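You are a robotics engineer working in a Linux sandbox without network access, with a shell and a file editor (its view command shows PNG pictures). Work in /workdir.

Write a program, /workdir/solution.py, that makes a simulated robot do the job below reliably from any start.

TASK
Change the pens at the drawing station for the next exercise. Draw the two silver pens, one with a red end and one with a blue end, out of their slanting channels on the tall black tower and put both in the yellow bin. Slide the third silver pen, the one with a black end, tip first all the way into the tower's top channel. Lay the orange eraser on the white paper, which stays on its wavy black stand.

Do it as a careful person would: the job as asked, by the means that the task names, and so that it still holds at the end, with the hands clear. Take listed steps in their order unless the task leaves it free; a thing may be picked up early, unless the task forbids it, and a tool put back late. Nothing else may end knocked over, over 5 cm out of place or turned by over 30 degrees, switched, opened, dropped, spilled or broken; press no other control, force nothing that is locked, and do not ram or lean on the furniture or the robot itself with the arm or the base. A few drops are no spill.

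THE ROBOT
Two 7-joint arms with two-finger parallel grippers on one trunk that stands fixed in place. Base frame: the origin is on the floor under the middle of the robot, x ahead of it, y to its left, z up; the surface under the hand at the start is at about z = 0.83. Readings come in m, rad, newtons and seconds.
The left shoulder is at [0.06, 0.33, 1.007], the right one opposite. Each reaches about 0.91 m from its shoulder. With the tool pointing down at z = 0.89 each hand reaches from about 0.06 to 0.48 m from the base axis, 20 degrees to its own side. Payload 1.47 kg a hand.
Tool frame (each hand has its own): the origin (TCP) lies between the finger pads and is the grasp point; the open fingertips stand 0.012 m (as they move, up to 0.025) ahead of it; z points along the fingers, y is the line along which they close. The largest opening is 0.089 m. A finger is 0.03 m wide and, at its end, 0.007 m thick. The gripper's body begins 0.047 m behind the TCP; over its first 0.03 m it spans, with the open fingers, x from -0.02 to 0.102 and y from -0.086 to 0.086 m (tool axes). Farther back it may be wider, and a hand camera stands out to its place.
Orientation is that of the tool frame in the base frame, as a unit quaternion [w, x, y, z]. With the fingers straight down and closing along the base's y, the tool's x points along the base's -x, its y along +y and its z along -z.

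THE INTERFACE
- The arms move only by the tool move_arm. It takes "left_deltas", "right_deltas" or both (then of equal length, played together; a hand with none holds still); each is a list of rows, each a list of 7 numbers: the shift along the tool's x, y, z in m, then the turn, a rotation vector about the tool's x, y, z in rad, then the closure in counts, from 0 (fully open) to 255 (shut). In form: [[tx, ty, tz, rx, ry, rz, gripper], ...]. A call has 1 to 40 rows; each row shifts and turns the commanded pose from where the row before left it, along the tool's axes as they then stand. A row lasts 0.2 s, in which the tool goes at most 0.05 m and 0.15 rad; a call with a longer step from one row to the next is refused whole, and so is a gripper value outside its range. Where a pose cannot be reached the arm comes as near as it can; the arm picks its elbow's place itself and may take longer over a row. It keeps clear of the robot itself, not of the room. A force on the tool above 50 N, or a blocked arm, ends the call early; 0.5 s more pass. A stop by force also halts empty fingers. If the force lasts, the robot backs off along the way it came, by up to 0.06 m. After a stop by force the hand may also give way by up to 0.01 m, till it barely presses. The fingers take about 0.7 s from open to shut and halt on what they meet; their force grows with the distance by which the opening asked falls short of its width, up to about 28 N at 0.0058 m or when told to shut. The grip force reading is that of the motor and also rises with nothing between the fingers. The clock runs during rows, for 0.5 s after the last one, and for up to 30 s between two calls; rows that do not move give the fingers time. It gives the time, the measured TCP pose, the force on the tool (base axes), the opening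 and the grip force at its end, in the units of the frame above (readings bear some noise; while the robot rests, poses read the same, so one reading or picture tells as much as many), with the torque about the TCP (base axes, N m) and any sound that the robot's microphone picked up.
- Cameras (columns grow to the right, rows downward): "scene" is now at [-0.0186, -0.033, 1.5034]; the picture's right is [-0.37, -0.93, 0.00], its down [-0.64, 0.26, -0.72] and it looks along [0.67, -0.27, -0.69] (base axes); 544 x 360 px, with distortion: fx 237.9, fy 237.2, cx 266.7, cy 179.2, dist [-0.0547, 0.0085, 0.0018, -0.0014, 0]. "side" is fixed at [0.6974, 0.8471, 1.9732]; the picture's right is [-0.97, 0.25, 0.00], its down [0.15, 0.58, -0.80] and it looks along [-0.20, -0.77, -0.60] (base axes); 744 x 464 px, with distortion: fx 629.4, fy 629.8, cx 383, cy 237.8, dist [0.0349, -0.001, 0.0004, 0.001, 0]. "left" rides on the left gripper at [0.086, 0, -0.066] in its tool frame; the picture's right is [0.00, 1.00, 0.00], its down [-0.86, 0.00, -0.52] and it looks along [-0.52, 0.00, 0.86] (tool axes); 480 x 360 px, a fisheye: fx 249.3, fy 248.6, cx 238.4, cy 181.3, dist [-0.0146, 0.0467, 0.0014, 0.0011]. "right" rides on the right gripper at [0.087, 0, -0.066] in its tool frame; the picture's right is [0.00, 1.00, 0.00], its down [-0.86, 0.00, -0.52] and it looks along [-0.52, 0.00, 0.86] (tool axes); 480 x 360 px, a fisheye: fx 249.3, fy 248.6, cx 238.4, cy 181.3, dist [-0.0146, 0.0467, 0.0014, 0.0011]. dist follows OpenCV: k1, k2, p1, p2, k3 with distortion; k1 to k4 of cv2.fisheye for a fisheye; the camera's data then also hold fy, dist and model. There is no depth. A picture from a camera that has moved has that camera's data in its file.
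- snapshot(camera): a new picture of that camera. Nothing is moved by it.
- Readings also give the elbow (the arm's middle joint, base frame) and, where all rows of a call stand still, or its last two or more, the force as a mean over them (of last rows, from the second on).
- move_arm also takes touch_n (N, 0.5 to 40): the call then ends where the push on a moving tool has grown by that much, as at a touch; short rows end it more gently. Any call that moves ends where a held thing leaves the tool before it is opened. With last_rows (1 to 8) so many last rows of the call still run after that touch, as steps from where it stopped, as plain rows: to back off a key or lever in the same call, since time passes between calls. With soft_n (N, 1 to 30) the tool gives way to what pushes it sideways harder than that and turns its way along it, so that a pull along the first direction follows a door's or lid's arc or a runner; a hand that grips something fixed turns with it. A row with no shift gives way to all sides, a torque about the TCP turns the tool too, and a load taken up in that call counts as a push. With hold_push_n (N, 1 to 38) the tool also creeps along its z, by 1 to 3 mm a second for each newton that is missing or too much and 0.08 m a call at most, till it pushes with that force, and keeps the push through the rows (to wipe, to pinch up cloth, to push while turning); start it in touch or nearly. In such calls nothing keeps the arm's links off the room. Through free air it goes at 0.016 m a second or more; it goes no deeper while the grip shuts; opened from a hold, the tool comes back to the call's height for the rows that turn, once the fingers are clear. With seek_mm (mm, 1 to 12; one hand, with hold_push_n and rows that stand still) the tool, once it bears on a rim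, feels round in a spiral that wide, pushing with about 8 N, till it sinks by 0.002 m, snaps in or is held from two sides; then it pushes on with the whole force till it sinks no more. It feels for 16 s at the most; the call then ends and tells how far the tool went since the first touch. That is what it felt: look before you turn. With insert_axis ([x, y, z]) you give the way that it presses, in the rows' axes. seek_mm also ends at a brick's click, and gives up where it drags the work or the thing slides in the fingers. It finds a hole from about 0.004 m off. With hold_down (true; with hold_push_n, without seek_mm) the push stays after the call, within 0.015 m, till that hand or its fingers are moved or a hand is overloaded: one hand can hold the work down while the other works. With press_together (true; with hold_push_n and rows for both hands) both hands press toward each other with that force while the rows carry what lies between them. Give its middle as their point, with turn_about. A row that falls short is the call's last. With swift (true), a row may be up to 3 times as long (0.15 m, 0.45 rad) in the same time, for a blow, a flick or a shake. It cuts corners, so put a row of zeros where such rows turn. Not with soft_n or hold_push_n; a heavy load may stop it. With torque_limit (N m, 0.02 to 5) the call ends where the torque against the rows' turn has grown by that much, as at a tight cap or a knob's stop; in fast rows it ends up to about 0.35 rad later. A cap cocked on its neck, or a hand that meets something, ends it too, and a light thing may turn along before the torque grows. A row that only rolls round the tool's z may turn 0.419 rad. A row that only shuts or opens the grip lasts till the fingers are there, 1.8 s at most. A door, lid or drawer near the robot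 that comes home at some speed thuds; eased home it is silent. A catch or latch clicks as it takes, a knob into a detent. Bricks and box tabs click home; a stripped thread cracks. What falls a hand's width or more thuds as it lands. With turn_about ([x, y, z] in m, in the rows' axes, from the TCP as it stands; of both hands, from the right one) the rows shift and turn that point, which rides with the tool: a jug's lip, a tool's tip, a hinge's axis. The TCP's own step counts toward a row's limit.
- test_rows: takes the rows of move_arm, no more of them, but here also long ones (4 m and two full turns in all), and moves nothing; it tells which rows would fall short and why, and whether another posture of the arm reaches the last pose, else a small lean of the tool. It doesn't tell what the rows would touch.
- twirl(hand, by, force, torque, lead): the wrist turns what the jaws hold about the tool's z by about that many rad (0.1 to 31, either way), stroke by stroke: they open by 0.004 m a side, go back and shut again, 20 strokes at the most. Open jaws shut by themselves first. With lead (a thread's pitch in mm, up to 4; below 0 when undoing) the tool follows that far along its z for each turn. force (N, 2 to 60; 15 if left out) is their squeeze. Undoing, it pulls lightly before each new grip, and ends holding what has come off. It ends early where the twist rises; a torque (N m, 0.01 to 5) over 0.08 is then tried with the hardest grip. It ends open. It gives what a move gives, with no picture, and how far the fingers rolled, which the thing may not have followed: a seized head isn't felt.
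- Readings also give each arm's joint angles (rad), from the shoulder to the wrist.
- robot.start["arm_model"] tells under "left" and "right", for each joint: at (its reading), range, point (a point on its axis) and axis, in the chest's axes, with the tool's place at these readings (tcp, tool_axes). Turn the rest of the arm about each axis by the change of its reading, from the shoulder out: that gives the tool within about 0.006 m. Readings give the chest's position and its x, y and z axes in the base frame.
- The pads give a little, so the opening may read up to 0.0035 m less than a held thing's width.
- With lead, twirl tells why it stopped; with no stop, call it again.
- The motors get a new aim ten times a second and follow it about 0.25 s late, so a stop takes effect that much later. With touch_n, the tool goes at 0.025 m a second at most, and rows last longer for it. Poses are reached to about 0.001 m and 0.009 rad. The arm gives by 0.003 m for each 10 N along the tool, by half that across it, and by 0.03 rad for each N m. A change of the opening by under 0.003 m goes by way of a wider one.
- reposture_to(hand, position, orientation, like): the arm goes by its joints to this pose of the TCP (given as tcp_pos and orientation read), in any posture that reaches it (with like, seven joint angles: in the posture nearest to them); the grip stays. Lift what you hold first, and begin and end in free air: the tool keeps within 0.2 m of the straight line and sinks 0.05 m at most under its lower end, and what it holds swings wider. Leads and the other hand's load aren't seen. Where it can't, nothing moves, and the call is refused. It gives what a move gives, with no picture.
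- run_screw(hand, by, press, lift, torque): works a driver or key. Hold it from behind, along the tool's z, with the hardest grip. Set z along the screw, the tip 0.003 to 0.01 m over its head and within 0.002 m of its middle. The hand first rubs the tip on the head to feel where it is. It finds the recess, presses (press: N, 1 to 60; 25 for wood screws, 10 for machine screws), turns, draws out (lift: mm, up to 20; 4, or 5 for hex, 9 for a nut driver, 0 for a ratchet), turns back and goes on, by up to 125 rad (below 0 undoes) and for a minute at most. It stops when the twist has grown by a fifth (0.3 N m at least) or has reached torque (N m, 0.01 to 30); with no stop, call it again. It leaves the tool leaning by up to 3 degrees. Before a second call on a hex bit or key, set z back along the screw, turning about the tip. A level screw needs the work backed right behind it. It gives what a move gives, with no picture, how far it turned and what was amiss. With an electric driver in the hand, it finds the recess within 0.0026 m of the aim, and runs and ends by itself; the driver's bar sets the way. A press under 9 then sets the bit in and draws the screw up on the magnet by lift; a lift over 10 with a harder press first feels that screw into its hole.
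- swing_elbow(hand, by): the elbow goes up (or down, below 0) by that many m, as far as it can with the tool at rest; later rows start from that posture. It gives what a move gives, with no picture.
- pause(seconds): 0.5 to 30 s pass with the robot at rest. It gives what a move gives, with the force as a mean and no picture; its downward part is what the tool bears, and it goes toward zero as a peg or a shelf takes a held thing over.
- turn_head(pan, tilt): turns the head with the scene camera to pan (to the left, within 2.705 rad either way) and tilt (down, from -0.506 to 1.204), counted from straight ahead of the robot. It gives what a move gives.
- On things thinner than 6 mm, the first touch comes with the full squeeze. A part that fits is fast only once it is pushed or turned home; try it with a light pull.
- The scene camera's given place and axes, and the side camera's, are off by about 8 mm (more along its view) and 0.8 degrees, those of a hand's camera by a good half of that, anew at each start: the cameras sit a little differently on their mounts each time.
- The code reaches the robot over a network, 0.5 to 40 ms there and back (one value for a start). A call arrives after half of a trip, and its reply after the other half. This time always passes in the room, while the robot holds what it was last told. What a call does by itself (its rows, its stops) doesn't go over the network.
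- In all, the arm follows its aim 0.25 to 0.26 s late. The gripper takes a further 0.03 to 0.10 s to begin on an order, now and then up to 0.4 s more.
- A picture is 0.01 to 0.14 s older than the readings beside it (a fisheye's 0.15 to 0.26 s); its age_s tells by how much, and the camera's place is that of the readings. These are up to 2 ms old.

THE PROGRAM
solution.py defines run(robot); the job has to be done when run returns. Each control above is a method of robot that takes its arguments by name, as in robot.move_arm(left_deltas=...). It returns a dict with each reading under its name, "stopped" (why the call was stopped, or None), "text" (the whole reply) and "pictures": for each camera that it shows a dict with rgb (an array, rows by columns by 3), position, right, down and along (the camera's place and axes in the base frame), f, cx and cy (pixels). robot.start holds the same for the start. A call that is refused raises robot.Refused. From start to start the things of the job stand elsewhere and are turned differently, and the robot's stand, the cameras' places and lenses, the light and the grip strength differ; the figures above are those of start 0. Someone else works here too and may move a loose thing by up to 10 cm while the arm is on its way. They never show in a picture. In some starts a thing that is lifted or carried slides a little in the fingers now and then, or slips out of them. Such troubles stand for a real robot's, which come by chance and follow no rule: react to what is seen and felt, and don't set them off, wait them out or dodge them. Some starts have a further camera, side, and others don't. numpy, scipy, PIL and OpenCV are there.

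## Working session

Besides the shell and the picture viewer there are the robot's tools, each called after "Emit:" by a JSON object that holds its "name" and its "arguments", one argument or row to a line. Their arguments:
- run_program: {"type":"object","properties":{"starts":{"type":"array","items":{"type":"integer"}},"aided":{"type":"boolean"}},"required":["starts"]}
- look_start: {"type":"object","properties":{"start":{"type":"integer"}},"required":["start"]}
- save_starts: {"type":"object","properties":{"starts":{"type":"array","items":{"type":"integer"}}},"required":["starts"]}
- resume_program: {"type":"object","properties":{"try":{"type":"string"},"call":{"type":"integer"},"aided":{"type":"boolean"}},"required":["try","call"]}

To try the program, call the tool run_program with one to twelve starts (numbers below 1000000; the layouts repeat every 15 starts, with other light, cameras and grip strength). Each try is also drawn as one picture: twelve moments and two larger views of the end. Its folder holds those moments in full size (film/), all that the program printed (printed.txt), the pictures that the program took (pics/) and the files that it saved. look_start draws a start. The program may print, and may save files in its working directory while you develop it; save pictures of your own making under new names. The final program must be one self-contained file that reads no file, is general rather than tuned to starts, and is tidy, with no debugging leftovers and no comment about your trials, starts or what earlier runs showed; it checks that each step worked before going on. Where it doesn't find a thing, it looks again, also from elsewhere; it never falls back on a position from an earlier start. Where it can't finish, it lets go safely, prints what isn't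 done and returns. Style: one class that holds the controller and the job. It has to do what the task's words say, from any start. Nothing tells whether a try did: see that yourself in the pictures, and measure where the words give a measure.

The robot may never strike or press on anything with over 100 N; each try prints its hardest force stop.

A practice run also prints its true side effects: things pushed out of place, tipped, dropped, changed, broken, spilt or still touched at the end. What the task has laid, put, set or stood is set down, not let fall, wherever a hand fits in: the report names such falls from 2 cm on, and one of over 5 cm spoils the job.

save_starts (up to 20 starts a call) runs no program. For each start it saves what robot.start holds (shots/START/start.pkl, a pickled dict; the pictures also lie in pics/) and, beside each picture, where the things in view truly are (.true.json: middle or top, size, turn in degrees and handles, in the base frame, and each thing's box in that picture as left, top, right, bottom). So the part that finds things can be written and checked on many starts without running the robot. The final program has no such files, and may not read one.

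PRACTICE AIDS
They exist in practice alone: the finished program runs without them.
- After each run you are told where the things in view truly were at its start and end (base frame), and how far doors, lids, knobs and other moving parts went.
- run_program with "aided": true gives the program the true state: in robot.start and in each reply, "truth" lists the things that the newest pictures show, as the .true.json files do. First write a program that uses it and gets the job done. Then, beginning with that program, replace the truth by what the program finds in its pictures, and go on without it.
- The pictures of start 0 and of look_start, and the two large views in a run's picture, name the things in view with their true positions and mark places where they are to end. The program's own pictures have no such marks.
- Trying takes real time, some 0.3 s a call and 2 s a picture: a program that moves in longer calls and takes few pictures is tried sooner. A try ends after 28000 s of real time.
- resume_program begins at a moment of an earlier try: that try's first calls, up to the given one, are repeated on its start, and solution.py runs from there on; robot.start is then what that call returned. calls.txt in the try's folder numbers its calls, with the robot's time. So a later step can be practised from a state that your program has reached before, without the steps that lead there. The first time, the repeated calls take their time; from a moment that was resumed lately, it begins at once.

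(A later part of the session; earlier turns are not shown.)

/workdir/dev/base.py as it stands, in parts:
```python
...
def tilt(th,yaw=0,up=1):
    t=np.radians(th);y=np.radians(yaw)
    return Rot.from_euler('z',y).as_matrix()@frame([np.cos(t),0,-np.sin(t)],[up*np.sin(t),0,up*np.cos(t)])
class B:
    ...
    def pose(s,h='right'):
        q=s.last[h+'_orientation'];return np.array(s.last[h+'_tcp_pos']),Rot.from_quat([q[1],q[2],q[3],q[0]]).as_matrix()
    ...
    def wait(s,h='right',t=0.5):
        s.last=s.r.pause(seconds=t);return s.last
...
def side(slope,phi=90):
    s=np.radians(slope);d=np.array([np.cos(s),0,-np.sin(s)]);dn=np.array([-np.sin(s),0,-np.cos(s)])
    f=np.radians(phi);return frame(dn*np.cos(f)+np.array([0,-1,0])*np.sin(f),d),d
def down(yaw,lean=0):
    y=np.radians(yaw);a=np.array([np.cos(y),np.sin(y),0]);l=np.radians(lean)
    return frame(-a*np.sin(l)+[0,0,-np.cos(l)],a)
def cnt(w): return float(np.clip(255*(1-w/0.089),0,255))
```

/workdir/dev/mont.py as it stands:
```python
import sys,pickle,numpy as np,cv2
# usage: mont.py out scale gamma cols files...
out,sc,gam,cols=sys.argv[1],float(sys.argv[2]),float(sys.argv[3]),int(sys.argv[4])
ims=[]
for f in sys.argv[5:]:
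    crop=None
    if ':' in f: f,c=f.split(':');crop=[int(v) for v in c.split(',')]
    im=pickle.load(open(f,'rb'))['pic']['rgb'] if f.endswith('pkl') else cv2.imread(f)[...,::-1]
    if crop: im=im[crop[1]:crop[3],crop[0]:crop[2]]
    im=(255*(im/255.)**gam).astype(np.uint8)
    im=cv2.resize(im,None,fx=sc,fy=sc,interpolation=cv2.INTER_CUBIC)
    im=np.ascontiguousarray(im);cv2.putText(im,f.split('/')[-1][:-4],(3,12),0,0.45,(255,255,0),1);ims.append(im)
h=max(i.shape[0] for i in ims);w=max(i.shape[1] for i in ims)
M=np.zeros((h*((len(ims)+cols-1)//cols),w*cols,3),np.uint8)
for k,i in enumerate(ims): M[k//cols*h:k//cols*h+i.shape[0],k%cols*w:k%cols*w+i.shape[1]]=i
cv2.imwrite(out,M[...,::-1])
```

View /tmp/a.png

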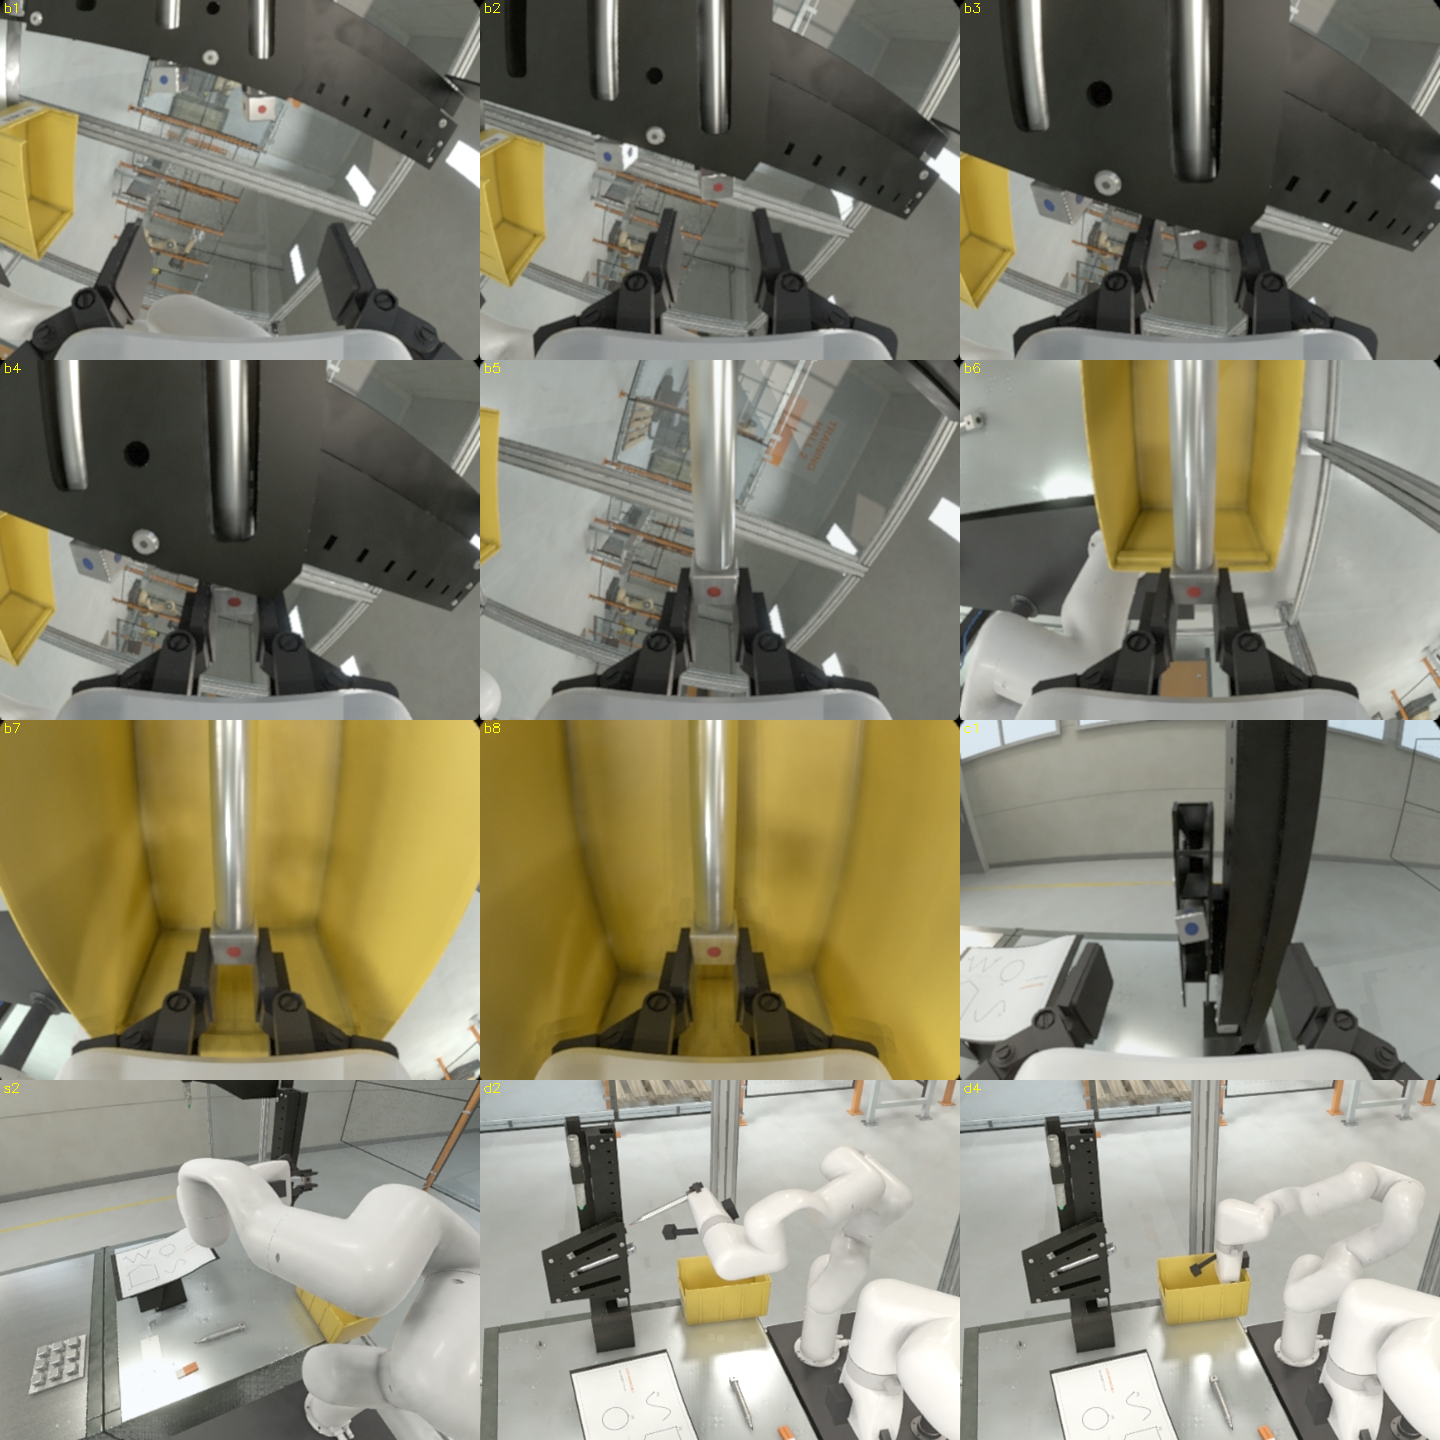

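```bash
cd /workdir/dev; cat > e3.py <<'EOF'
def twist(R):
    q=Rot.from_matrix(R@down(0).T).as_quat();return (2*np.arctan2(q[2],q[3])+np.pi)%(2*np.pi)-np.pi
def Rz(a): return Rot.from_euler('z',a).as_matrix()
def near(a,ref): return ref+(a-ref+np.pi)%(2*np.pi)-np.pi
def head(p): return np.arctan2(p[1]+0.33,p[0]-0.06)
class C(B):
    held=None
    def thing(s,name):
        for t in s.last['truth']:
            if t['name'].startswith(name): s.seen[name]=t
        return s.seen.get(name)
    def go(s,p,R=None,step=0.04,g=None,tag='',**kw):
        h='right';p0,R0=s.pose();R=R0 if R is None else R;p=np.array(p,float)
        if g is not None: s.grip[h]=g
        a0=near(twist(R0),head(p0)-s.last['right_joint angles'][6]);a1=near(twist(R),head(p))
        if abs(near(a1-a0,0))<0.3: a1=near(a1,a0)
        S0=Rz(-a0)@R0;rv=Rot.from_matrix(S0.T@Rz(-a1)@R).as_rotvec()
        n=int(max(1,np.ceil(np.linalg.norm(p-p0)/step),np.ceil((np.linalg.norm(rv)+abs(a1-a0))/0.145)))
        rows=[];Rk=R0
        for k in range(1,n+1):
            Rn=Rz(a0+(a1-a0)*k/n)@S0@Rot.from_rotvec(rv*k/n).as_matrix()
            rows.append([float(v) for v in [*(Rk.T@(p-p0)/n),*Rot.from_matrix(Rk.T@Rn).as_rotvec(),s.grip[h]]]);Rk=Rn
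        for k in range(0,n,40):
            s.last=s.r.move_arm(right_deltas=rows[k:k+40],**kw)
            if s.last['stopped']: break
        p1,R1=s.pose();s.log(f'go {tag} {p.round(3)} err {((p1-p)*1000).round(1)} {Rot.from_matrix(R1.T@R).magnitude():.3f}')
        return s.last
    def log(s,m):
        r=s.last;p,R=s.pose();x=''
        for n in ('red','blue','black','eraser','parts','white','top'): s.thing(n)
        if s.held:
            t=[t for t in r['truth'] if t['name'].startswith(s.held)]
            if t: t=t[0];x=f"IN {((np.array(t['centre'])-p)@R*1000).round(1)} tilt {t['tilt']} yaw {t['yaw']} c {t['centre']}"
        print(f"{r['t']:.1f}",m,'F',r['right_wrist_force'],'w',r['right_gripper_width'],'elb',np.round(r['right_elbow'],2),x,(r['stopped'] or '')[:70],r.get('sound',''))
    def hand(s,g):
        s.grip['right']=g;s.last=s.r.move_arm(right_deltas=[[0,0,0,0,0,0,g]]);s.log(f'grip {g:.0f}')
    def pic(s,cam,name):
        s.wait();r=s.r.snapshot(camera=cam);p=r['pictures'][cam];s.last['truth']=r['truth'];s.log('pic '+name)
        pickle.dump({'pic':p,'read':s.last,'truth':r.get('truth')},open(f'{name}.pkl','wb'));return p
def run(robot):
    b=C(robot);b.seen={};b.log('start')
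    b.go([0.28,-0.3,1.30],down(90) if b.last['right_joint angles'][6]<0 else down(-90))
    b.go([0.36,-0.28,1.25],tilt(25,-30));b.pic('right','t0')
    R,d=side(21);end=np.array(b.thing('red')['centre'])-d*0.0825
    b.go(end+[-0.07,0.01,-0.05],tilt(10,-10));b.pic('right','t1')
    b.go(end+[-0.03,0.10,-0.05],tilt(5,-55));b.pic('right','t2')
    b.go(end+[0.0,0.16,-0.03],R);b.pic('right','t3')
    for name,slope in (('red',21),('blue',16)):
        R,d=side(slope);end=np.array(b.thing(name)['centre'])-d*0.0825;n=R[:,1]
        G=end-0.001*d+[0,0.014,0]+0.001*n
        b.go(G+[-0.01,0.06,0],R,g=cnt(0.035));b.pic('right',name+'0')
        b.go(G,R,touch_n=5);b.held=name;b.hand(255);b.pic('right',name+'1')
        b.go(G-d*0.055,R,touch_n=15)
        b.hand(cnt(0.030))
        b.go(G-d*0.055+d*0.046,R,touch_n=5);b.hand(255);b.pic('right',name+'2')
        b.go(G-d*0.07,R,touch_n=15)
        b.go(G-d*0.13,R,touch_n=15);b.pic('right',name+'3')
        bn=b.thing('parts');c=np.array(bn['centre']);yaw=np.degrees(head(c))+(bn['yaw']+90-np.degrees(head(c))+90)%180-90
        Rb=down(yaw);P=c-Rb[:,0]*0.038+Rb[:,1]*(0.008 if name=='red' else -0.008)
        b.go([end[0]-0.17,end[1],1.15],down(0));
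        b.go([P[0],P[1],1.08],Rb);b.pic('right',name+'4')
        bn=b.thing('parts');c=np.array(bn['centre']);yaw=np.degrees(head(c))+(bn['yaw']+90-np.degrees(head(c))+90)%180-90
        Rb=down(yaw);P=c-Rb[:,0]*0.038+Rb[:,1]*(0.008 if name=='red' else -0.008)
        b.go([P[0],P[1],0.99],Rb);b.pic('right',name+'5')
        b.go([P[0],P[1],0.85],Rb,touch_n=3);b.hand(cnt(0.026));b.held=None
        b.go([P[0],P[1],1.08],Rb);b.pic('right',name+'6')
        b.go([end[0]-0.17,end[1]+0.05,1.17],down(0))
        if name=='red': redG=G
    b.pic('scene','s0')
    t=b.thing('black');c=np.array(t['centre'])
    b.go([c[0],c[1],1.05],down(90),g=cnt(0.05));b.pic('right','k0')
    t=b.thing('black');c=np.array(t['centre']);Rk=down(t['yaw'])
    b.go([c[0],c[1],0.96],Rk);b.pic('right','k1')
    t=b.thing('black');c=np.array(t['centre']);Rk=down(t['yaw']);P=c-Rk[:,0]*0.0375
    b.go([P[0],P[1],0.90],Rk,g=cnt(0.04));b.pic('right','k2')
    b.go([P[0],P[1],0.856],Rk,touch_n=4);b.held='black';b.hand(255);b.pic('right','k3')
    b.go([P[0],P[1],0.90],Rk);b.pic('right','k4')
    b.go([P[0],P[1],1.05],Rk)
    b.go([end[0]-0.18,end[1]+0.1,1.17],down(0))
    R,d=side(21);G=redG+[0,0.003,0]
    b.go(G-d*0.12,R);b.pic('right','k5')
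    b.go(G-d*0.08,R,touch_n=8);b.pic('right','k6')
    b.go(G-d*0.005,R,touch_n=8);b.pic('right','k7')
    b.hand(cnt(0.034))
    b.go(G-d*0.075,R,touch_n=8);b.hand(255)
    b.go(G+d*0.0,R,touch_n=8);b.pic('right','k8');b.held=None
    b.go(G-d*0.04,R);b.go(G-d*0.04+[0,0.06,0],R);b.pic('right','k9')
    b.go([end[0]-0.18,end[1]+0.1,1.17],down(0),g=cnt(0.05))
    t=b.thing('eraser');c=np.array(t['centre']);yaw=(t['yaw']-30+90)%180-90+30
    b.go([c[0],c[1],1.05],down(yaw));b.pic('right','e0')
    t=b.thing('eraser');c=np.array(t['centre']);yaw=(t['yaw']-30+90)%180-90+30
    b.go([c[0],c[1],0.92],down(yaw));b.pic('right','e1')
    b.go([c[0],c[1],0.858],down(yaw),touch_n=4);b.held='eraser';b.hand(255);b.pic('right','e2')
    b.go([c[0],c[1],1.06],down(yaw))
    c=np.array(b.thing('white')['centre'])+[-0.03,0,0]
    b.go([c[0],c[1],1.06],down(5));b.pic('right','e3')
    b.go([c[0],c[1],0.96],down(5),touch_n=2);b.hand(cnt(0.04));
    b.go([c[0],c[1],1.06],down(5));b.pic('right','e4')
    b.go([0.35,-0.25,1.15],down(0),g=0);b.pic('scene','s1')
EOF
cat base.py e3.py > ../solution.py
```

```text
(no output)
```

Emit:
{"name": "run_program", "arguments": {
  "starts": [0],
  "aided": true
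}}

```text
start 0: the program ran to its end; ended at 182 s after 135 calls; force stops 0; side effects: none; picture: runs/005_start0/film.png
truly, at the start (base frame, m): red plotting pen middle [0.625, -0.365, 1.187], turned -29.0 degrees; parts bin middle [0.296, -0.487, 0.892], turned 87.0 degrees; blue plotting pen middle [0.627, -0.362, 1.129], turned 35.0 degrees; black plotting pen middle [0.35, -0.112, 0.839], turned 90.0 degrees; top pen channel top [0.691, -0.363, 1.162], turned 0.0 degrees; eraser middle [0.279, 0.008, 0.836], turned 97.0 degrees; white paper middle [0.613, -0.01, 0.969]; aluminium cube middle [0.389, 0.347, 0.85], turned 91.0 degrees; aluminium cube middle [0.389, 0.305, 0.85], turned 90.0 degrees; aluminium cube middle [0.389, 0.389, 0.85], turned 89.0 degrees; aluminium cube middle [0.431, 0.347, 0.85], turned 91.0 degrees; aluminium cube middle [0.431, 0.305, 0.85], turned 89.0 degrees; aluminium cube middle [0.431, 0.389, 0.85], turned 89.0 degrees; aluminium cube middle [0.473, 0.347, 0.85], turned 90.0 degrees; aluminium cube middle [0.473, 0.305, 0.85], turned 89.0 degrees; silver cube tray middle [0.431, 0.347, 0.835], turned 90.0 degrees
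truly, at the end (base frame, m): red plotting pen middle [0.294, -0.329, 0.839], turned 49.0 degrees; parts bin middle [0.296, -0.487, 0.892], turned 87.0 degrees; blue plotting pen middle [0.298, -0.483, 0.843], turned -90.0 degrees; black plotting pen middle [0.473, -0.319, 0.839], turned 77.0 degrees; top pen channel top [0.691, -0.363, 1.162], turned 0.0 degrees; eraser middle [0.35, 0.03, 0.836], turned 106.0 degrees; white paper middle [0.613, -0.018, 0.97]; aluminium cube middle [0.586, -0.402, 0.971], turned 90.0 degrees; aluminium cube middle [0.389, 0.347, 0.85], turned 91.0 degrees; aluminium cube middle [0.389, 0.305, 0.85], turned 90.0 degrees; aluminium cube middle [0.389, 0.389, 0.85], turned 89.0 degrees; aluminium cube middle [0.431, 0.347, 0.85], turned 91.0 degrees; aluminium cube middle [0.431, 0.305, 0.85], turned 89.0 degrees; aluminium cube middle [0.431, 0.389, 0.85], turned 89.0 degrees; aluminium cube middle [0.473, 0.347, 0.85], turned 90.0 degrees; aluminium cube middle [0.473, 0.305, 0.85], turned 89.0 degrees
truly, parts that move: reference pin slides from 0 (shut) to 35 (open) mm: 0 at the start, 0 to 0 on the way, 0 at the end
 -0.11  1.2 ]   
150.2 go  [ 0.51  -0.288  1.232] err [1.8 0.7 1.1] 0.003 F [-0.2, 1.2, -0.8] w 0.0001 elb [ 0.09 -0.1   1.19]   
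151.2 pic k9 F [-0.5, -0.1, 0.0] w 0.0001 elb [ 0.09 -0.1   1.19]   
154.5 go  [ 0.368 -0.262  1.17 ] err [-1.5  3.2 -1.2] 0.005 F [0.2, -0.1, 0.5] w 0.0502 elb [-0.02 -0.19  1.26]   
157.4 go  [0.279 0.008 1.05 ] err [-0.7  0.4  0.2] 0.008 F [0.2, 0.1, 0.0] w 0.0502 elb [-0.07 -0.24  1.26]   
158.4 pic e0 F [0.4, 0.5, 0.4] w 0.0502 elb [-0.07 -0.24  1.26]   
159.8 go  [0.279 0.008 0.92 ] err [ 0.2 -1.3  0.7] 0.002 F [-0.9, -0.9, 0.2] w 0.0502 elb [-0.06 -0.23  1.26]   
160.8 pic e1 F [0.0, 0.8, 0.0] w 0.0502 elb [-0.07 -0.23  1.26]   
163.8 go  [0.279 0.008 0.858] err [ 0.8  0.  -1.7] 0.005 F [-0.2, -0.5, 0.2] w 0.0502 elb [-0.04 -0.21  1.26]   
164.9 grip 255 F [0.3, -0.2, 0.6] w 0.0 elb [-0.04 -0.21  1.26] IN [13.2 72.3 21.2] tilt 0 yaw 106.0 c [0.35, 0.03, 0.836]  
165.9 pic e2 F [0.0, 0.1, -0.1] w 0.0 elb [-0.04 -0.21  1.26] IN [13.2 72.3 21.2] tilt 0 yaw 106.0 c [0.35, 0.03, 0.836]  
167.6 go  [0.279 0.008 1.06 ] err [-2.1  0.4  0.2] 0.004 F [0.2, 0.0, -0.1] w 0.0 elb [-0.07 -0.24  1.26] IN [ 12.8  74.5 224.4] tilt 0 yaw 106.0 c [0.35, 0.03, 0.836]  
170.6 go  [ 0.583 -0.01   1.06 ] err [1.  1.3 1.6] 0.005 F [-0.2, 0.7, 0.6] w 0.0 elb [ 0.2  -0.14  1.19] IN [-229.3  -59.5  225.9] tilt 0 yaw 106.0 c [0.35, 0.03, 0.836]  
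171.6 pic e3 F [-0.2, 0.6, -0.1] w 0.0 elb [ 0.2  -0.14  1.19] IN [-228.7  -59.7  226.7] tilt 0 yaw 106.0 c [0.35, 0.03, 0.836]  
175.6 go  [ 0.583 -0.01   0.96 ] err [-0.2  1.3 27.8] 0.002 F [-0.2, -0.2, 0.2] w 0.0 elb [ 0.18 -0.12  1.18] IN [-228.8  -59.   151.3] tilt 0 yaw 106.0 c [0.35, 0.03, 0.836] stopped in row 3 (right hand): the force on the tool changed by as muc 
176.7 grip 140 F [0.0, 0.6, 2.8] w 0.04 elb [ 0.17 -0.12  1.18] IN [-228.9  -59.   152.2] tilt 0 yaw 106.0 c [0.35, 0.03, 0.836]  
177.6 go  [ 0.583 -0.01   1.06 ] err [ 0.7 -1.7 -2.8] 0.003 F [0.1, -1.2, -0.2] w 0.04 elb [ 0.2  -0.14  1.2 ] IN [-229.6  -62.5  220.6] tilt 0 yaw 106.0 c [0.35, 0.03, 0.836]  
178.6 pic e4 F [-0.4, 0.6, 0.2] w 0.04 elb [ 0.19 -0.14  1.2 ] IN [-229.6  -62.1  220.9] tilt 0 yaw 106.0 c [0.35, 0.03, 0.836]  
181.1 go  [ 0.35 -0.25  1.15] err [ 2.4 -0.6 -1. ] 0.002 F [-0.1, 0.9, 0.3] w 0.0884 elb [-0.03 -0.16  1.24] IN [  -3.  -280.6  313. ] tilt 0 yaw 106.0 c [0.35, 0.03, 0.836]  
182.1 pic s1 F [-0.1, 0.3, 1.2] w 0.0884 elb [-0.03 -0.16  1.24] IN [  -2.7 -280.8  312.6] tilt 0 yaw 106.0 c [0.35, 0.03, 0.836]
```

```bash
cd /workdir/runs/005_start0; sed -E 's/err \[[^]]*\] [0-9.]+ //; s/elb \[[^]]*\] //; s/stopped in row//; s/\(right hand\)//' printed.txt | sed -n 10,86p | cut -c1-170
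```

```text
21.0 pic t3 F [0.1, -0.5, 0.0] w 0.0888   
22.1 go  [ 0.537 -0.291  1.218] F [-0.1, 1.1, 0.4] w 0.0348   
23.1 pic red0 F [0.4, 0.5, 0.1] w 0.0348   
26.1 go  [ 0.547 -0.351  1.218] F [0.4, 0.6, -0.2] w 0.0348   
27.0 grip 255 F [-0.6, -0.1, 0.2] w 0.0201 IN [84.2 -0.9 14.2] tilt 68 yaw -1.0 c [0.626, -0.364, 1.188]  
28.0 pic red1 F [0.4, -0.9, 0.7] w 0.0201 IN [84.2 -1.  13.3] tilt 68 yaw -1.0 c [0.626, -0.363, 1.188]  
30.7 go  [ 0.496 -0.351  1.238] F [-0.2, 1.8, -0.9] w 0.0201 IN [84.9 -1.1 13.8] tilt 68 yaw 1.0 c [0.577, -0.366, 1.207]  
31.6 grip 169 F [0.4, 0.0, 1.0] w 0.0301 IN [139.   -1.6   8.6] tilt 69 yaw 55.0 c [0.627, -0.362, 1.187]  
33.9 go  [ 0.539 -0.351  1.221] F [-0.3, 1.0, -0.5] w 0.0301 IN [94.5  0.9 10.9] tilt 69 yaw 56.0 c [0.627, -0.361, 1.186]  
34.8 grip 255 F [0.9, 0.1, 2.7] w 0.0199 IN [93.8  2.5 11.7] tilt 70 yaw 1.0 c [0.627, -0.362, 1.189]  
35.8 pic red2 F [0.7, 0.3, 3.1] w 0.0199 IN [93.6  2.4 11.9] tilt 70 yaw 2.0 c [0.627, -0.362, 1.189]  
38.8 go  [ 0.482 -0.351  1.243] F [-0.6, -0.6, -1.2] w 0.0199 IN [93.9  2.1 11.9] tilt 70 yaw 1.0 c [0.569, -0.363, 1.21]  
41.7 go  [ 0.426 -0.351  1.264] F [-0.2, -0.6, -2.0] w 0.0199 IN [93.7  1.7 11.3] tilt 70 yaw 0.0 c [0.515, -0.36, 1.231]  
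42.7 pic red3 F [0.7, 0.0, -0.4] w 0.0199 IN [93.6  2.1 11.6] tilt 70 yaw 0.0 c [0.515, -0.361, 1.231]  
44.4 go  [ 0.378 -0.365  1.15 ] F [-0.8, -1.6, -0.7] w 0.0 IN [   3.9 -369.   167.3] tilt 85 yaw 91.0 c [0.285, -0.305, 0.843]  7 : the held thing left the tool; the comm
46.9 go  [ 0.258 -0.493  1.08 ] F [0.3, -0.5, 0.7] w 0.0 IN [  17.4 -189.6  240.7] tilt 89 yaw 93.0 c [0.285, -0.304, 0.839]  
47.9 pic red4 F [-1.5, 0.3, 0.2] w 0.0 IN [  17.8 -190.8  239.8] tilt 89 yaw 93.0 c [0.285, -0.304, 0.839]  
49.0 go  [ 0.258 -0.493  0.99 ] F [-0.6, 0.0, 0.0] w 0.0 IN [  17.1 -190.6  151.4] tilt 89 yaw 93.0 c [0.285, -0.304, 0.839]  
50.0 pic red5 F [-0.2, 0.2, 0.3] w 0.0 IN [  17.2 -190.8  151.2] tilt 89 yaw 93.0 c [0.285, -0.304, 0.839]  
56.3 go  [ 0.258 -0.493  0.85 ] F [-0.6, -0.1, 0.1] w 0.0 IN [  15.1 -189.9   19.4] tilt 89 yaw 93.0 c [0.285, -0.304, 0.839]  4 : the force on the tool changed by as muc
57.2 grip 181 F [0.2, 0.6, 3.0] w 0.0258 IN [  15.2 -189.8   19.4] tilt 89 yaw 93.0 c [0.285, -0.304, 0.839]  
58.9 go  [ 0.258 -0.493  1.08 ] F [-0.8, -0.3, 0.6] w 0.0261   
59.9 pic red6 F [-0.5, 0.0, -0.2] w 0.0261   
61.6 go  [ 0.378 -0.315  1.17 ] F [0.4, 0.3, -0.6] w 0.0261   
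64.7 go  [ 0.537 -0.288  1.153] F [-0.6, 0.6, 1.2] w 0.0345   
65.7 pic blue0 F [-0.3, -0.3, 0.3] w 0.0345   
68.7 go  [ 0.547 -0.348  1.153] F [-0.3, -0.5, 0.4] w 0.0345   
69.6 grip 255 F [-0.6, -0.4, -0.3] w 0.0199 IN [83.1 -1.5 16.2] tilt 73 yaw -2.0 c [0.627, -0.364, 1.129]  
70.6 pic blue1 F [0.1, -0.4, 0.1] w 0.0199 IN [83.1 -1.5 16.2] tilt 73 yaw -2.0 c [0.627, -0.364, 1.129]  
73.3 go  [ 0.494 -0.348  1.168] F [0.8, -0.2, 0.1] w 0.0199 IN [83.3 -0.8 17.1] tilt 74 yaw -2.0 c [0.575, -0.363, 1.144]  
74.2 grip 169 F [0.4, 0.7, 0.7] w 0.0302 IN [83.1  0.2 17. ] tilt 77 yaw 1.0 c [0.575, -0.363, 1.145]  
76.5 go  [ 0.538 -0.348  1.155] F [0.6, -0.2, 0.3] w 0.0302 IN [38.3 -0.3 11.9] tilt 77 yaw 1.0 c [0.575, -0.363, 1.145]  
77.6 grip 255 F [-0.9, -0.7, 0.1] w 0.0154 IN [39.1  0.3 12.3] tilt 74 yaw 3.0 c [0.576, -0.363, 1.145]  
78.6 pic blue2 F [-0.5, -0.1, -0.1] w 0.0154 IN [39.2  0.2 12.2] tilt 74 yaw 3.0 c [0.576, -0.363, 1.145]  
81.6 go  [ 0.48  -0.348  1.172] F [-0.7, -0.2, -0.3] w 0.0154 IN [39.1 -0.6 12.2] tilt 74 yaw 3.0 c [0.518, -0.359, 1.161]  
84.5 go  [ 0.422 -0.348  1.189] F [0.7, -0.8, -0.6] w 0.0154 IN [39.   0.  12.4] tilt 74 yaw 2.0 c [0.458, -0.361, 1.177]  
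85.5 pic blue3 F [0.4, 0.1, -1.3] w 0.0154 IN [39.5  0.2 11.8] tilt 74 yaw 2.0 c [0.459, -0.36, 1.177]  
88.7 go  [ 0.378 -0.362  1.15 ] F [-0.1, 0.6, -0.4] w 0.0154 IN [39.5 -0.5 12. ] tilt 90 yaw -90.0 c [0.415, -0.361, 1.14]  
90.2 go  [ 0.258 -0.478  1.08 ] F [-0.2, 0.7, -1.2] w 0.0154 IN [38.8 -0.1 12.2] tilt 90 yaw -93.0 c [0.297, -0.48, 1.068]  
91.2 pic blue4 F [-1.0, 1.3, -1.0] w 0.0154 IN [39.3  0.  12.2] tilt 90 yaw -93.0 c [0.298, -0.48, 1.068]  
92.3 go  [ 0.258 -0.478  0.99 ] F [0.9, -0.4, -0.6] w 0.0154 IN [39.2 -0.2 12.2] tilt 90 yaw -93.0 c [0.295, -0.479, 0.976]  
93.3 pic blue5 F [0.0, -0.2, -1.2] w 0.0154 IN [39.4 -0.3 12.3] tilt 90 yaw -93.0 c [0.295, -0.479, 0.976]  
99.3 go  [ 0.258 -0.478  0.85 ] F [-0.1, -0.3, 0.5] w 0.0154 IN [38.8 -0.5 12. ] tilt 89 yaw -93.0 c [0.297, -0.481, 0.847]  4 : the force on the tool changed by as muc 
100.2 grip 181 F [0.6, 1.0, -0.7] w 0.0257 IN [38.9  1.4 16.2] tilt 89 yaw -90.0 c [0.298, -0.483, 0.843]  
101.9 go  [ 0.258 -0.478  1.08 ] F [0.2, -0.4, -0.6] w 0.0257   
102.9 pic blue6 F [-0.5, 0.3, 0.1] w 0.0257   
104.8 go  [ 0.378 -0.312  1.17 ] F [0.8, -0.6, -0.1] w 0.0257   
105.8 pic s0 F [0.6, 0.4, -0.1] w 0.0257   
108.7 go  [ 0.35  -0.112  1.05 ] F [-0.8, 0.3, 0.6] w 0.0503   
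109.7 pic k0 F [-0.9, 0.0, 0.3] w 0.0503   
110.8 go  [ 0.35  -0.112  0.96 ] F [0.8, 0.3, 1.2] w 0.0503   
111.8 pic k1 F [-0.3, 0.6, 0.7] w 0.0503   
112.7 go  [ 0.35 -0.15  0.9 ] F [-0.2, 0.3, 0.3] w 0.0396   
113.7 pic k2 F [0.4, -0.1, 0.8] w 0.0396   
116.0 go  [ 0.35  -0.15   0.856] F [0.0, -0.7, -0.2] w 0.0396   
117.1 grip 255 F [-0.1, 0.4, 0.7] w 0.0159 IN [36.8  0.4 17.6] tilt 89 yaw 92.0 c [0.351, -0.112, 0.839]  
118.1 pic k3 F [-0.8, 1.0, -0.1] w 0.0159 IN [36.8  0.5 17.6] tilt 89 yaw 92.0 c [0.351, -0.112, 0.839]  
119.0 go  [ 0.35 -0.15  0.9 ] F [0.5, 0.1, -0.1] w 0.0159 IN [36.3 -0.1 17.4] tilt 89 yaw 86.0 c [0.35, -0.113, 0.883]  
120.1 pic k4 F [0.2, 0.1, -0.9] w 0.0159 IN [37.1  0.  18.1] tilt 89 yaw 88.0 c [0.35, -0.112, 0.882]  
121.6 go  [ 0.35 -0.15  1.05] F [-0.8, 0.7, -0.7] w 0.0159 IN [36.4  0.  17.2] tilt 89 yaw 107.0 c [0.352, -0.113, 1.033]  
124.3 go  [ 0.368 -0.262  1.17 ] F [0.8, 0.3, -0.8] w 0.0 IN [107.4  56.7 329.8] tilt 89 yaw 77.0 c [0.473, -0.319, 0.839]  
125.0 go  [ 0.435 -0.348  1.261] F [0.7, -0.5, 0.2] w 0.0 IN [106.5  58.9 330.1] tilt 89 yaw 77.0 c [0.473, -0.319, 0.839]  1 : the held thing left the tool; the comma 
126.0 pic k5 F [0.1, -1.1, -0.4] w 0.0 IN [107.   57.8 330.4] tilt 89 yaw 77.0 c [0.473, -0.319, 0.839]  
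132.8 go  [ 0.473 -0.348  1.247] F [0.3, 0.0, 0.2] w 0.0 IN [ 147.9 -380.3  -27.6] tilt 89 yaw 77.0 c [0.473, -0.319, 0.839]  
133.8 pic k6 F [-0.5, 0.4, -0.8] w 0.0 IN [ 147.4 -380.5  -27.2] tilt 89 yaw 77.0 c [0.473, -0.319, 0.839]  
137.4 go  [ 0.543 -0.348  1.22 ] F [0.9, 0.4, 0.1] w 0.0 IN [  70.6 -382.6  -32.8] tilt 89 yaw 77.0 c [0.473, -0.319, 0.839]  
138.4 pic k7 F [-0.1, 0.3, 1.1] w 0.0 IN [  70.9 -382.5  -33.3] tilt 89 yaw 77.0 c [0.473, -0.319, 0.839]  
139.5 grip 158 F [0.7, 0.1, -0.2] w 0.0341 IN [  70.9 -382.5  -33.3] tilt 89 yaw 77.0 c [0.473, -0.319, 0.839]  
142.8 go  [ 0.477 -0.348  1.245] F [-0.3, -0.6, 0.2] w 0.0341 IN [ 140.5 -379.2  -26.1] tilt 89 yaw 77.0 c [0.473, -0.319, 0.839]  
143.9 grip 255 F [0.9, 0.6, -0.5] w 0.0001 IN [ 140.3 -379.2  -26.8] tilt 89 yaw 77.0 c [0.473, -0.319, 0.839]  
147.3 go  [ 0.547 -0.348  1.218] F [0.4, 0.5, -1.0] w 0.0001 IN [  68.8 -379.9  -28.5] tilt 89 yaw 77.0 c [0.473, -0.319, 0.839]  
148.3 pic k8 F [1.0, -0.5, -0.5] w 0.0001 IN [  69.2 -380.   -27.8] tilt 89 yaw 77.0 c [0.473, -0.319, 0.839]  
149.2 go  [ 0.51  -0.348  1.232] F [-0.7, 0.8, -0.4] w 0.0001   
150.2 go  [ 0.51  -0.288  1.232] F [-0.2, 1.2, -0.8] w 0.0001   
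151.2 pic k9 F [-0.5, -0.1, 0.0] w 0.0001   
154.5 go  [ 0.368 -0.262  1.17 ] F [0.2, -0.1, 0.5] w 0.0502   
157.4 go  [0.279 0.008 1.05 ] F [0.2, 0.1, 0.0] w 0.0502   
```

```bash
cd /workdir/runs/005_start0; python3 ../../dev/mont.py /tmp/a.png 1 0.8 3 t0.pkl t1.pkl t2.pkl t3.pkl blue3.pkl blue4.pkl blue6.pkl k0.pkl k1.pkl k2.pkl k4.pkl e0.pkl e3.pkl s0.pkl:30,0,510,360 s1.pkl:30,0,510,360
```

```text
(no output)
```

View /tmp/a.png

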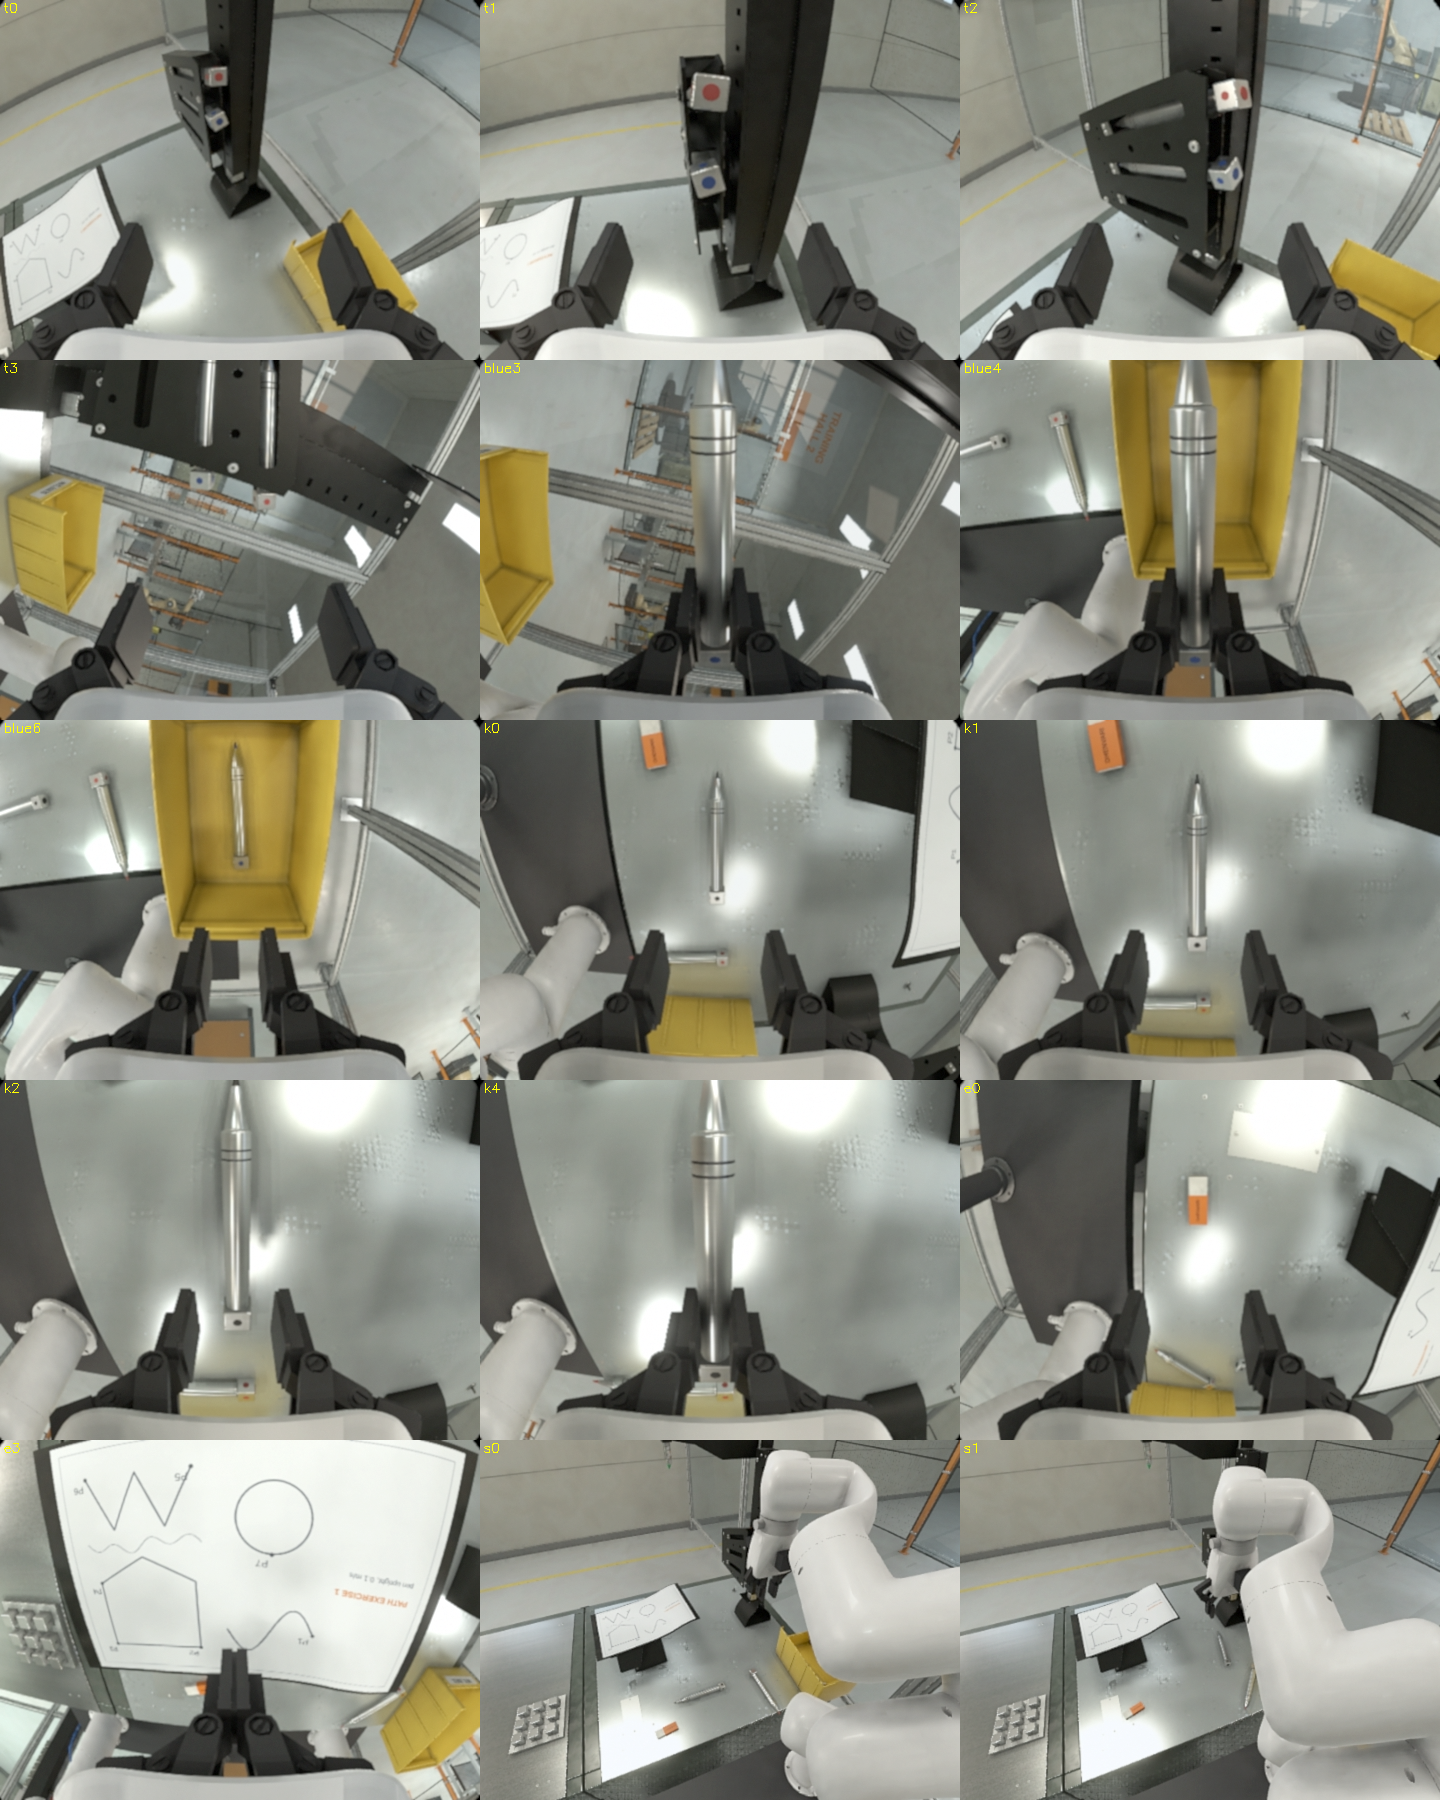

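```bash
cd /workdir/dev; python3 - <<'EOF'
s=open('e3.py').read()
s=s.replace("b.go(end+[0.0,0.16,-0.03],R);b.pic('right','t3')","b.go(end+[0.07,0.17,-0.045],R);b.pic('right','t3')\n    b.go(end+[-0.01,0.10,-0.03],R);b.pic('right','t4')\n    b.go([0.36,-0.2,1.12],tilt(75));b.pic('right','v0')\n    b.go([0.36,-0.45,1.14],tilt(75));b.pic('right','v1')\n    b.go([0.42,-0.12,1.18],tilt(45,15));b.pic('right','v2')\n    b.go([0.42,-0.25,1.2],tilt(45,0))")
s=s.replace("b.go(G-d*0.055,R,touch_n=15)","b.go(G-d*0.075,R,touch_n=15)").replace("G-d*0.055+d*0.046","G-d*0.075+d*0.046").replace("b.go(G-d*0.07,R,touch_n=15)\n","")
s=s.replace("        b.go(G-d*0.13,R,touch_n=15)","b.go(G-d*0.13,R,touch_n=15)").replace("\nb.go(G-d*0.13","\n        b.go(G-d*0.13")
s=s.replace("b.pic('right',name+'0')","").replace(";b.pic('right',name+'1')","").replace(";b.pic('right',name+'5')","").replace("b.pic('scene','s0')","").replace(";b.pic('scene','s1')","").replace(";b.pic('right','k3')","").replace(";b.pic('right','k6')","")
s=s.replace("    b.go([c[0],c[1],0.858],down(yaw),touch_n=4);b.held='eraser'","    if c[0]>0.5: return\n    b.go([c[0],c[1],0.858],down(yaw),touch_n=4);b.held='eraser'")
s=s.replace("    b.go([c[0],c[1],0.92],down(yaw))","    if c[0]>0.5: return\n    b.go([c[0],c[1],0.92],down(yaw))")
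open('e4.py','w').write(s)
EOF
cat base.py e4.py > ../solution.py; python3 -m py_compile ../solution.py; sed -n '/^def run/,/bn=/p' e4.py | tail -14
```

```text
    b.go([0.36,-0.2,1.12],tilt(75));b.pic('right','v0')
    b.go([0.36,-0.45,1.14],tilt(75));b.pic('right','v1')
    b.go([0.42,-0.12,1.18],tilt(45,15));b.pic('right','v2')
    b.go([0.42,-0.25,1.2],tilt(45,0))
    for name,slope in (('red',21),('blue',16)):
        R,d=side(slope);end=np.array(b.thing(name)['centre'])-d*0.0825;n=R[:,1]
        G=end-0.001*d+[0,0.014,0]+0.001*n
        b.go(G+[-0.01,0.06,0],R,g=cnt(0.035));
        b.go(G,R,touch_n=5);b.held=name;b.hand(255)
        b.go(G-d*0.075,R,touch_n=15)
        b.hand(cnt(0.030))
        b.go(G-d*0.075+d*0.046,R,touch_n=5);b.hand(255);b.pic('right',name+'2')
        b.go(G-d*0.13,R,touch_n=15);b.pic('right',name+'3')
        bn=b.thing('parts');c=np.array(bn['centre']);yaw=np.degrees(head(c))+(bn['yaw']+90-np.degrees(head(c))+90)%180-90
```

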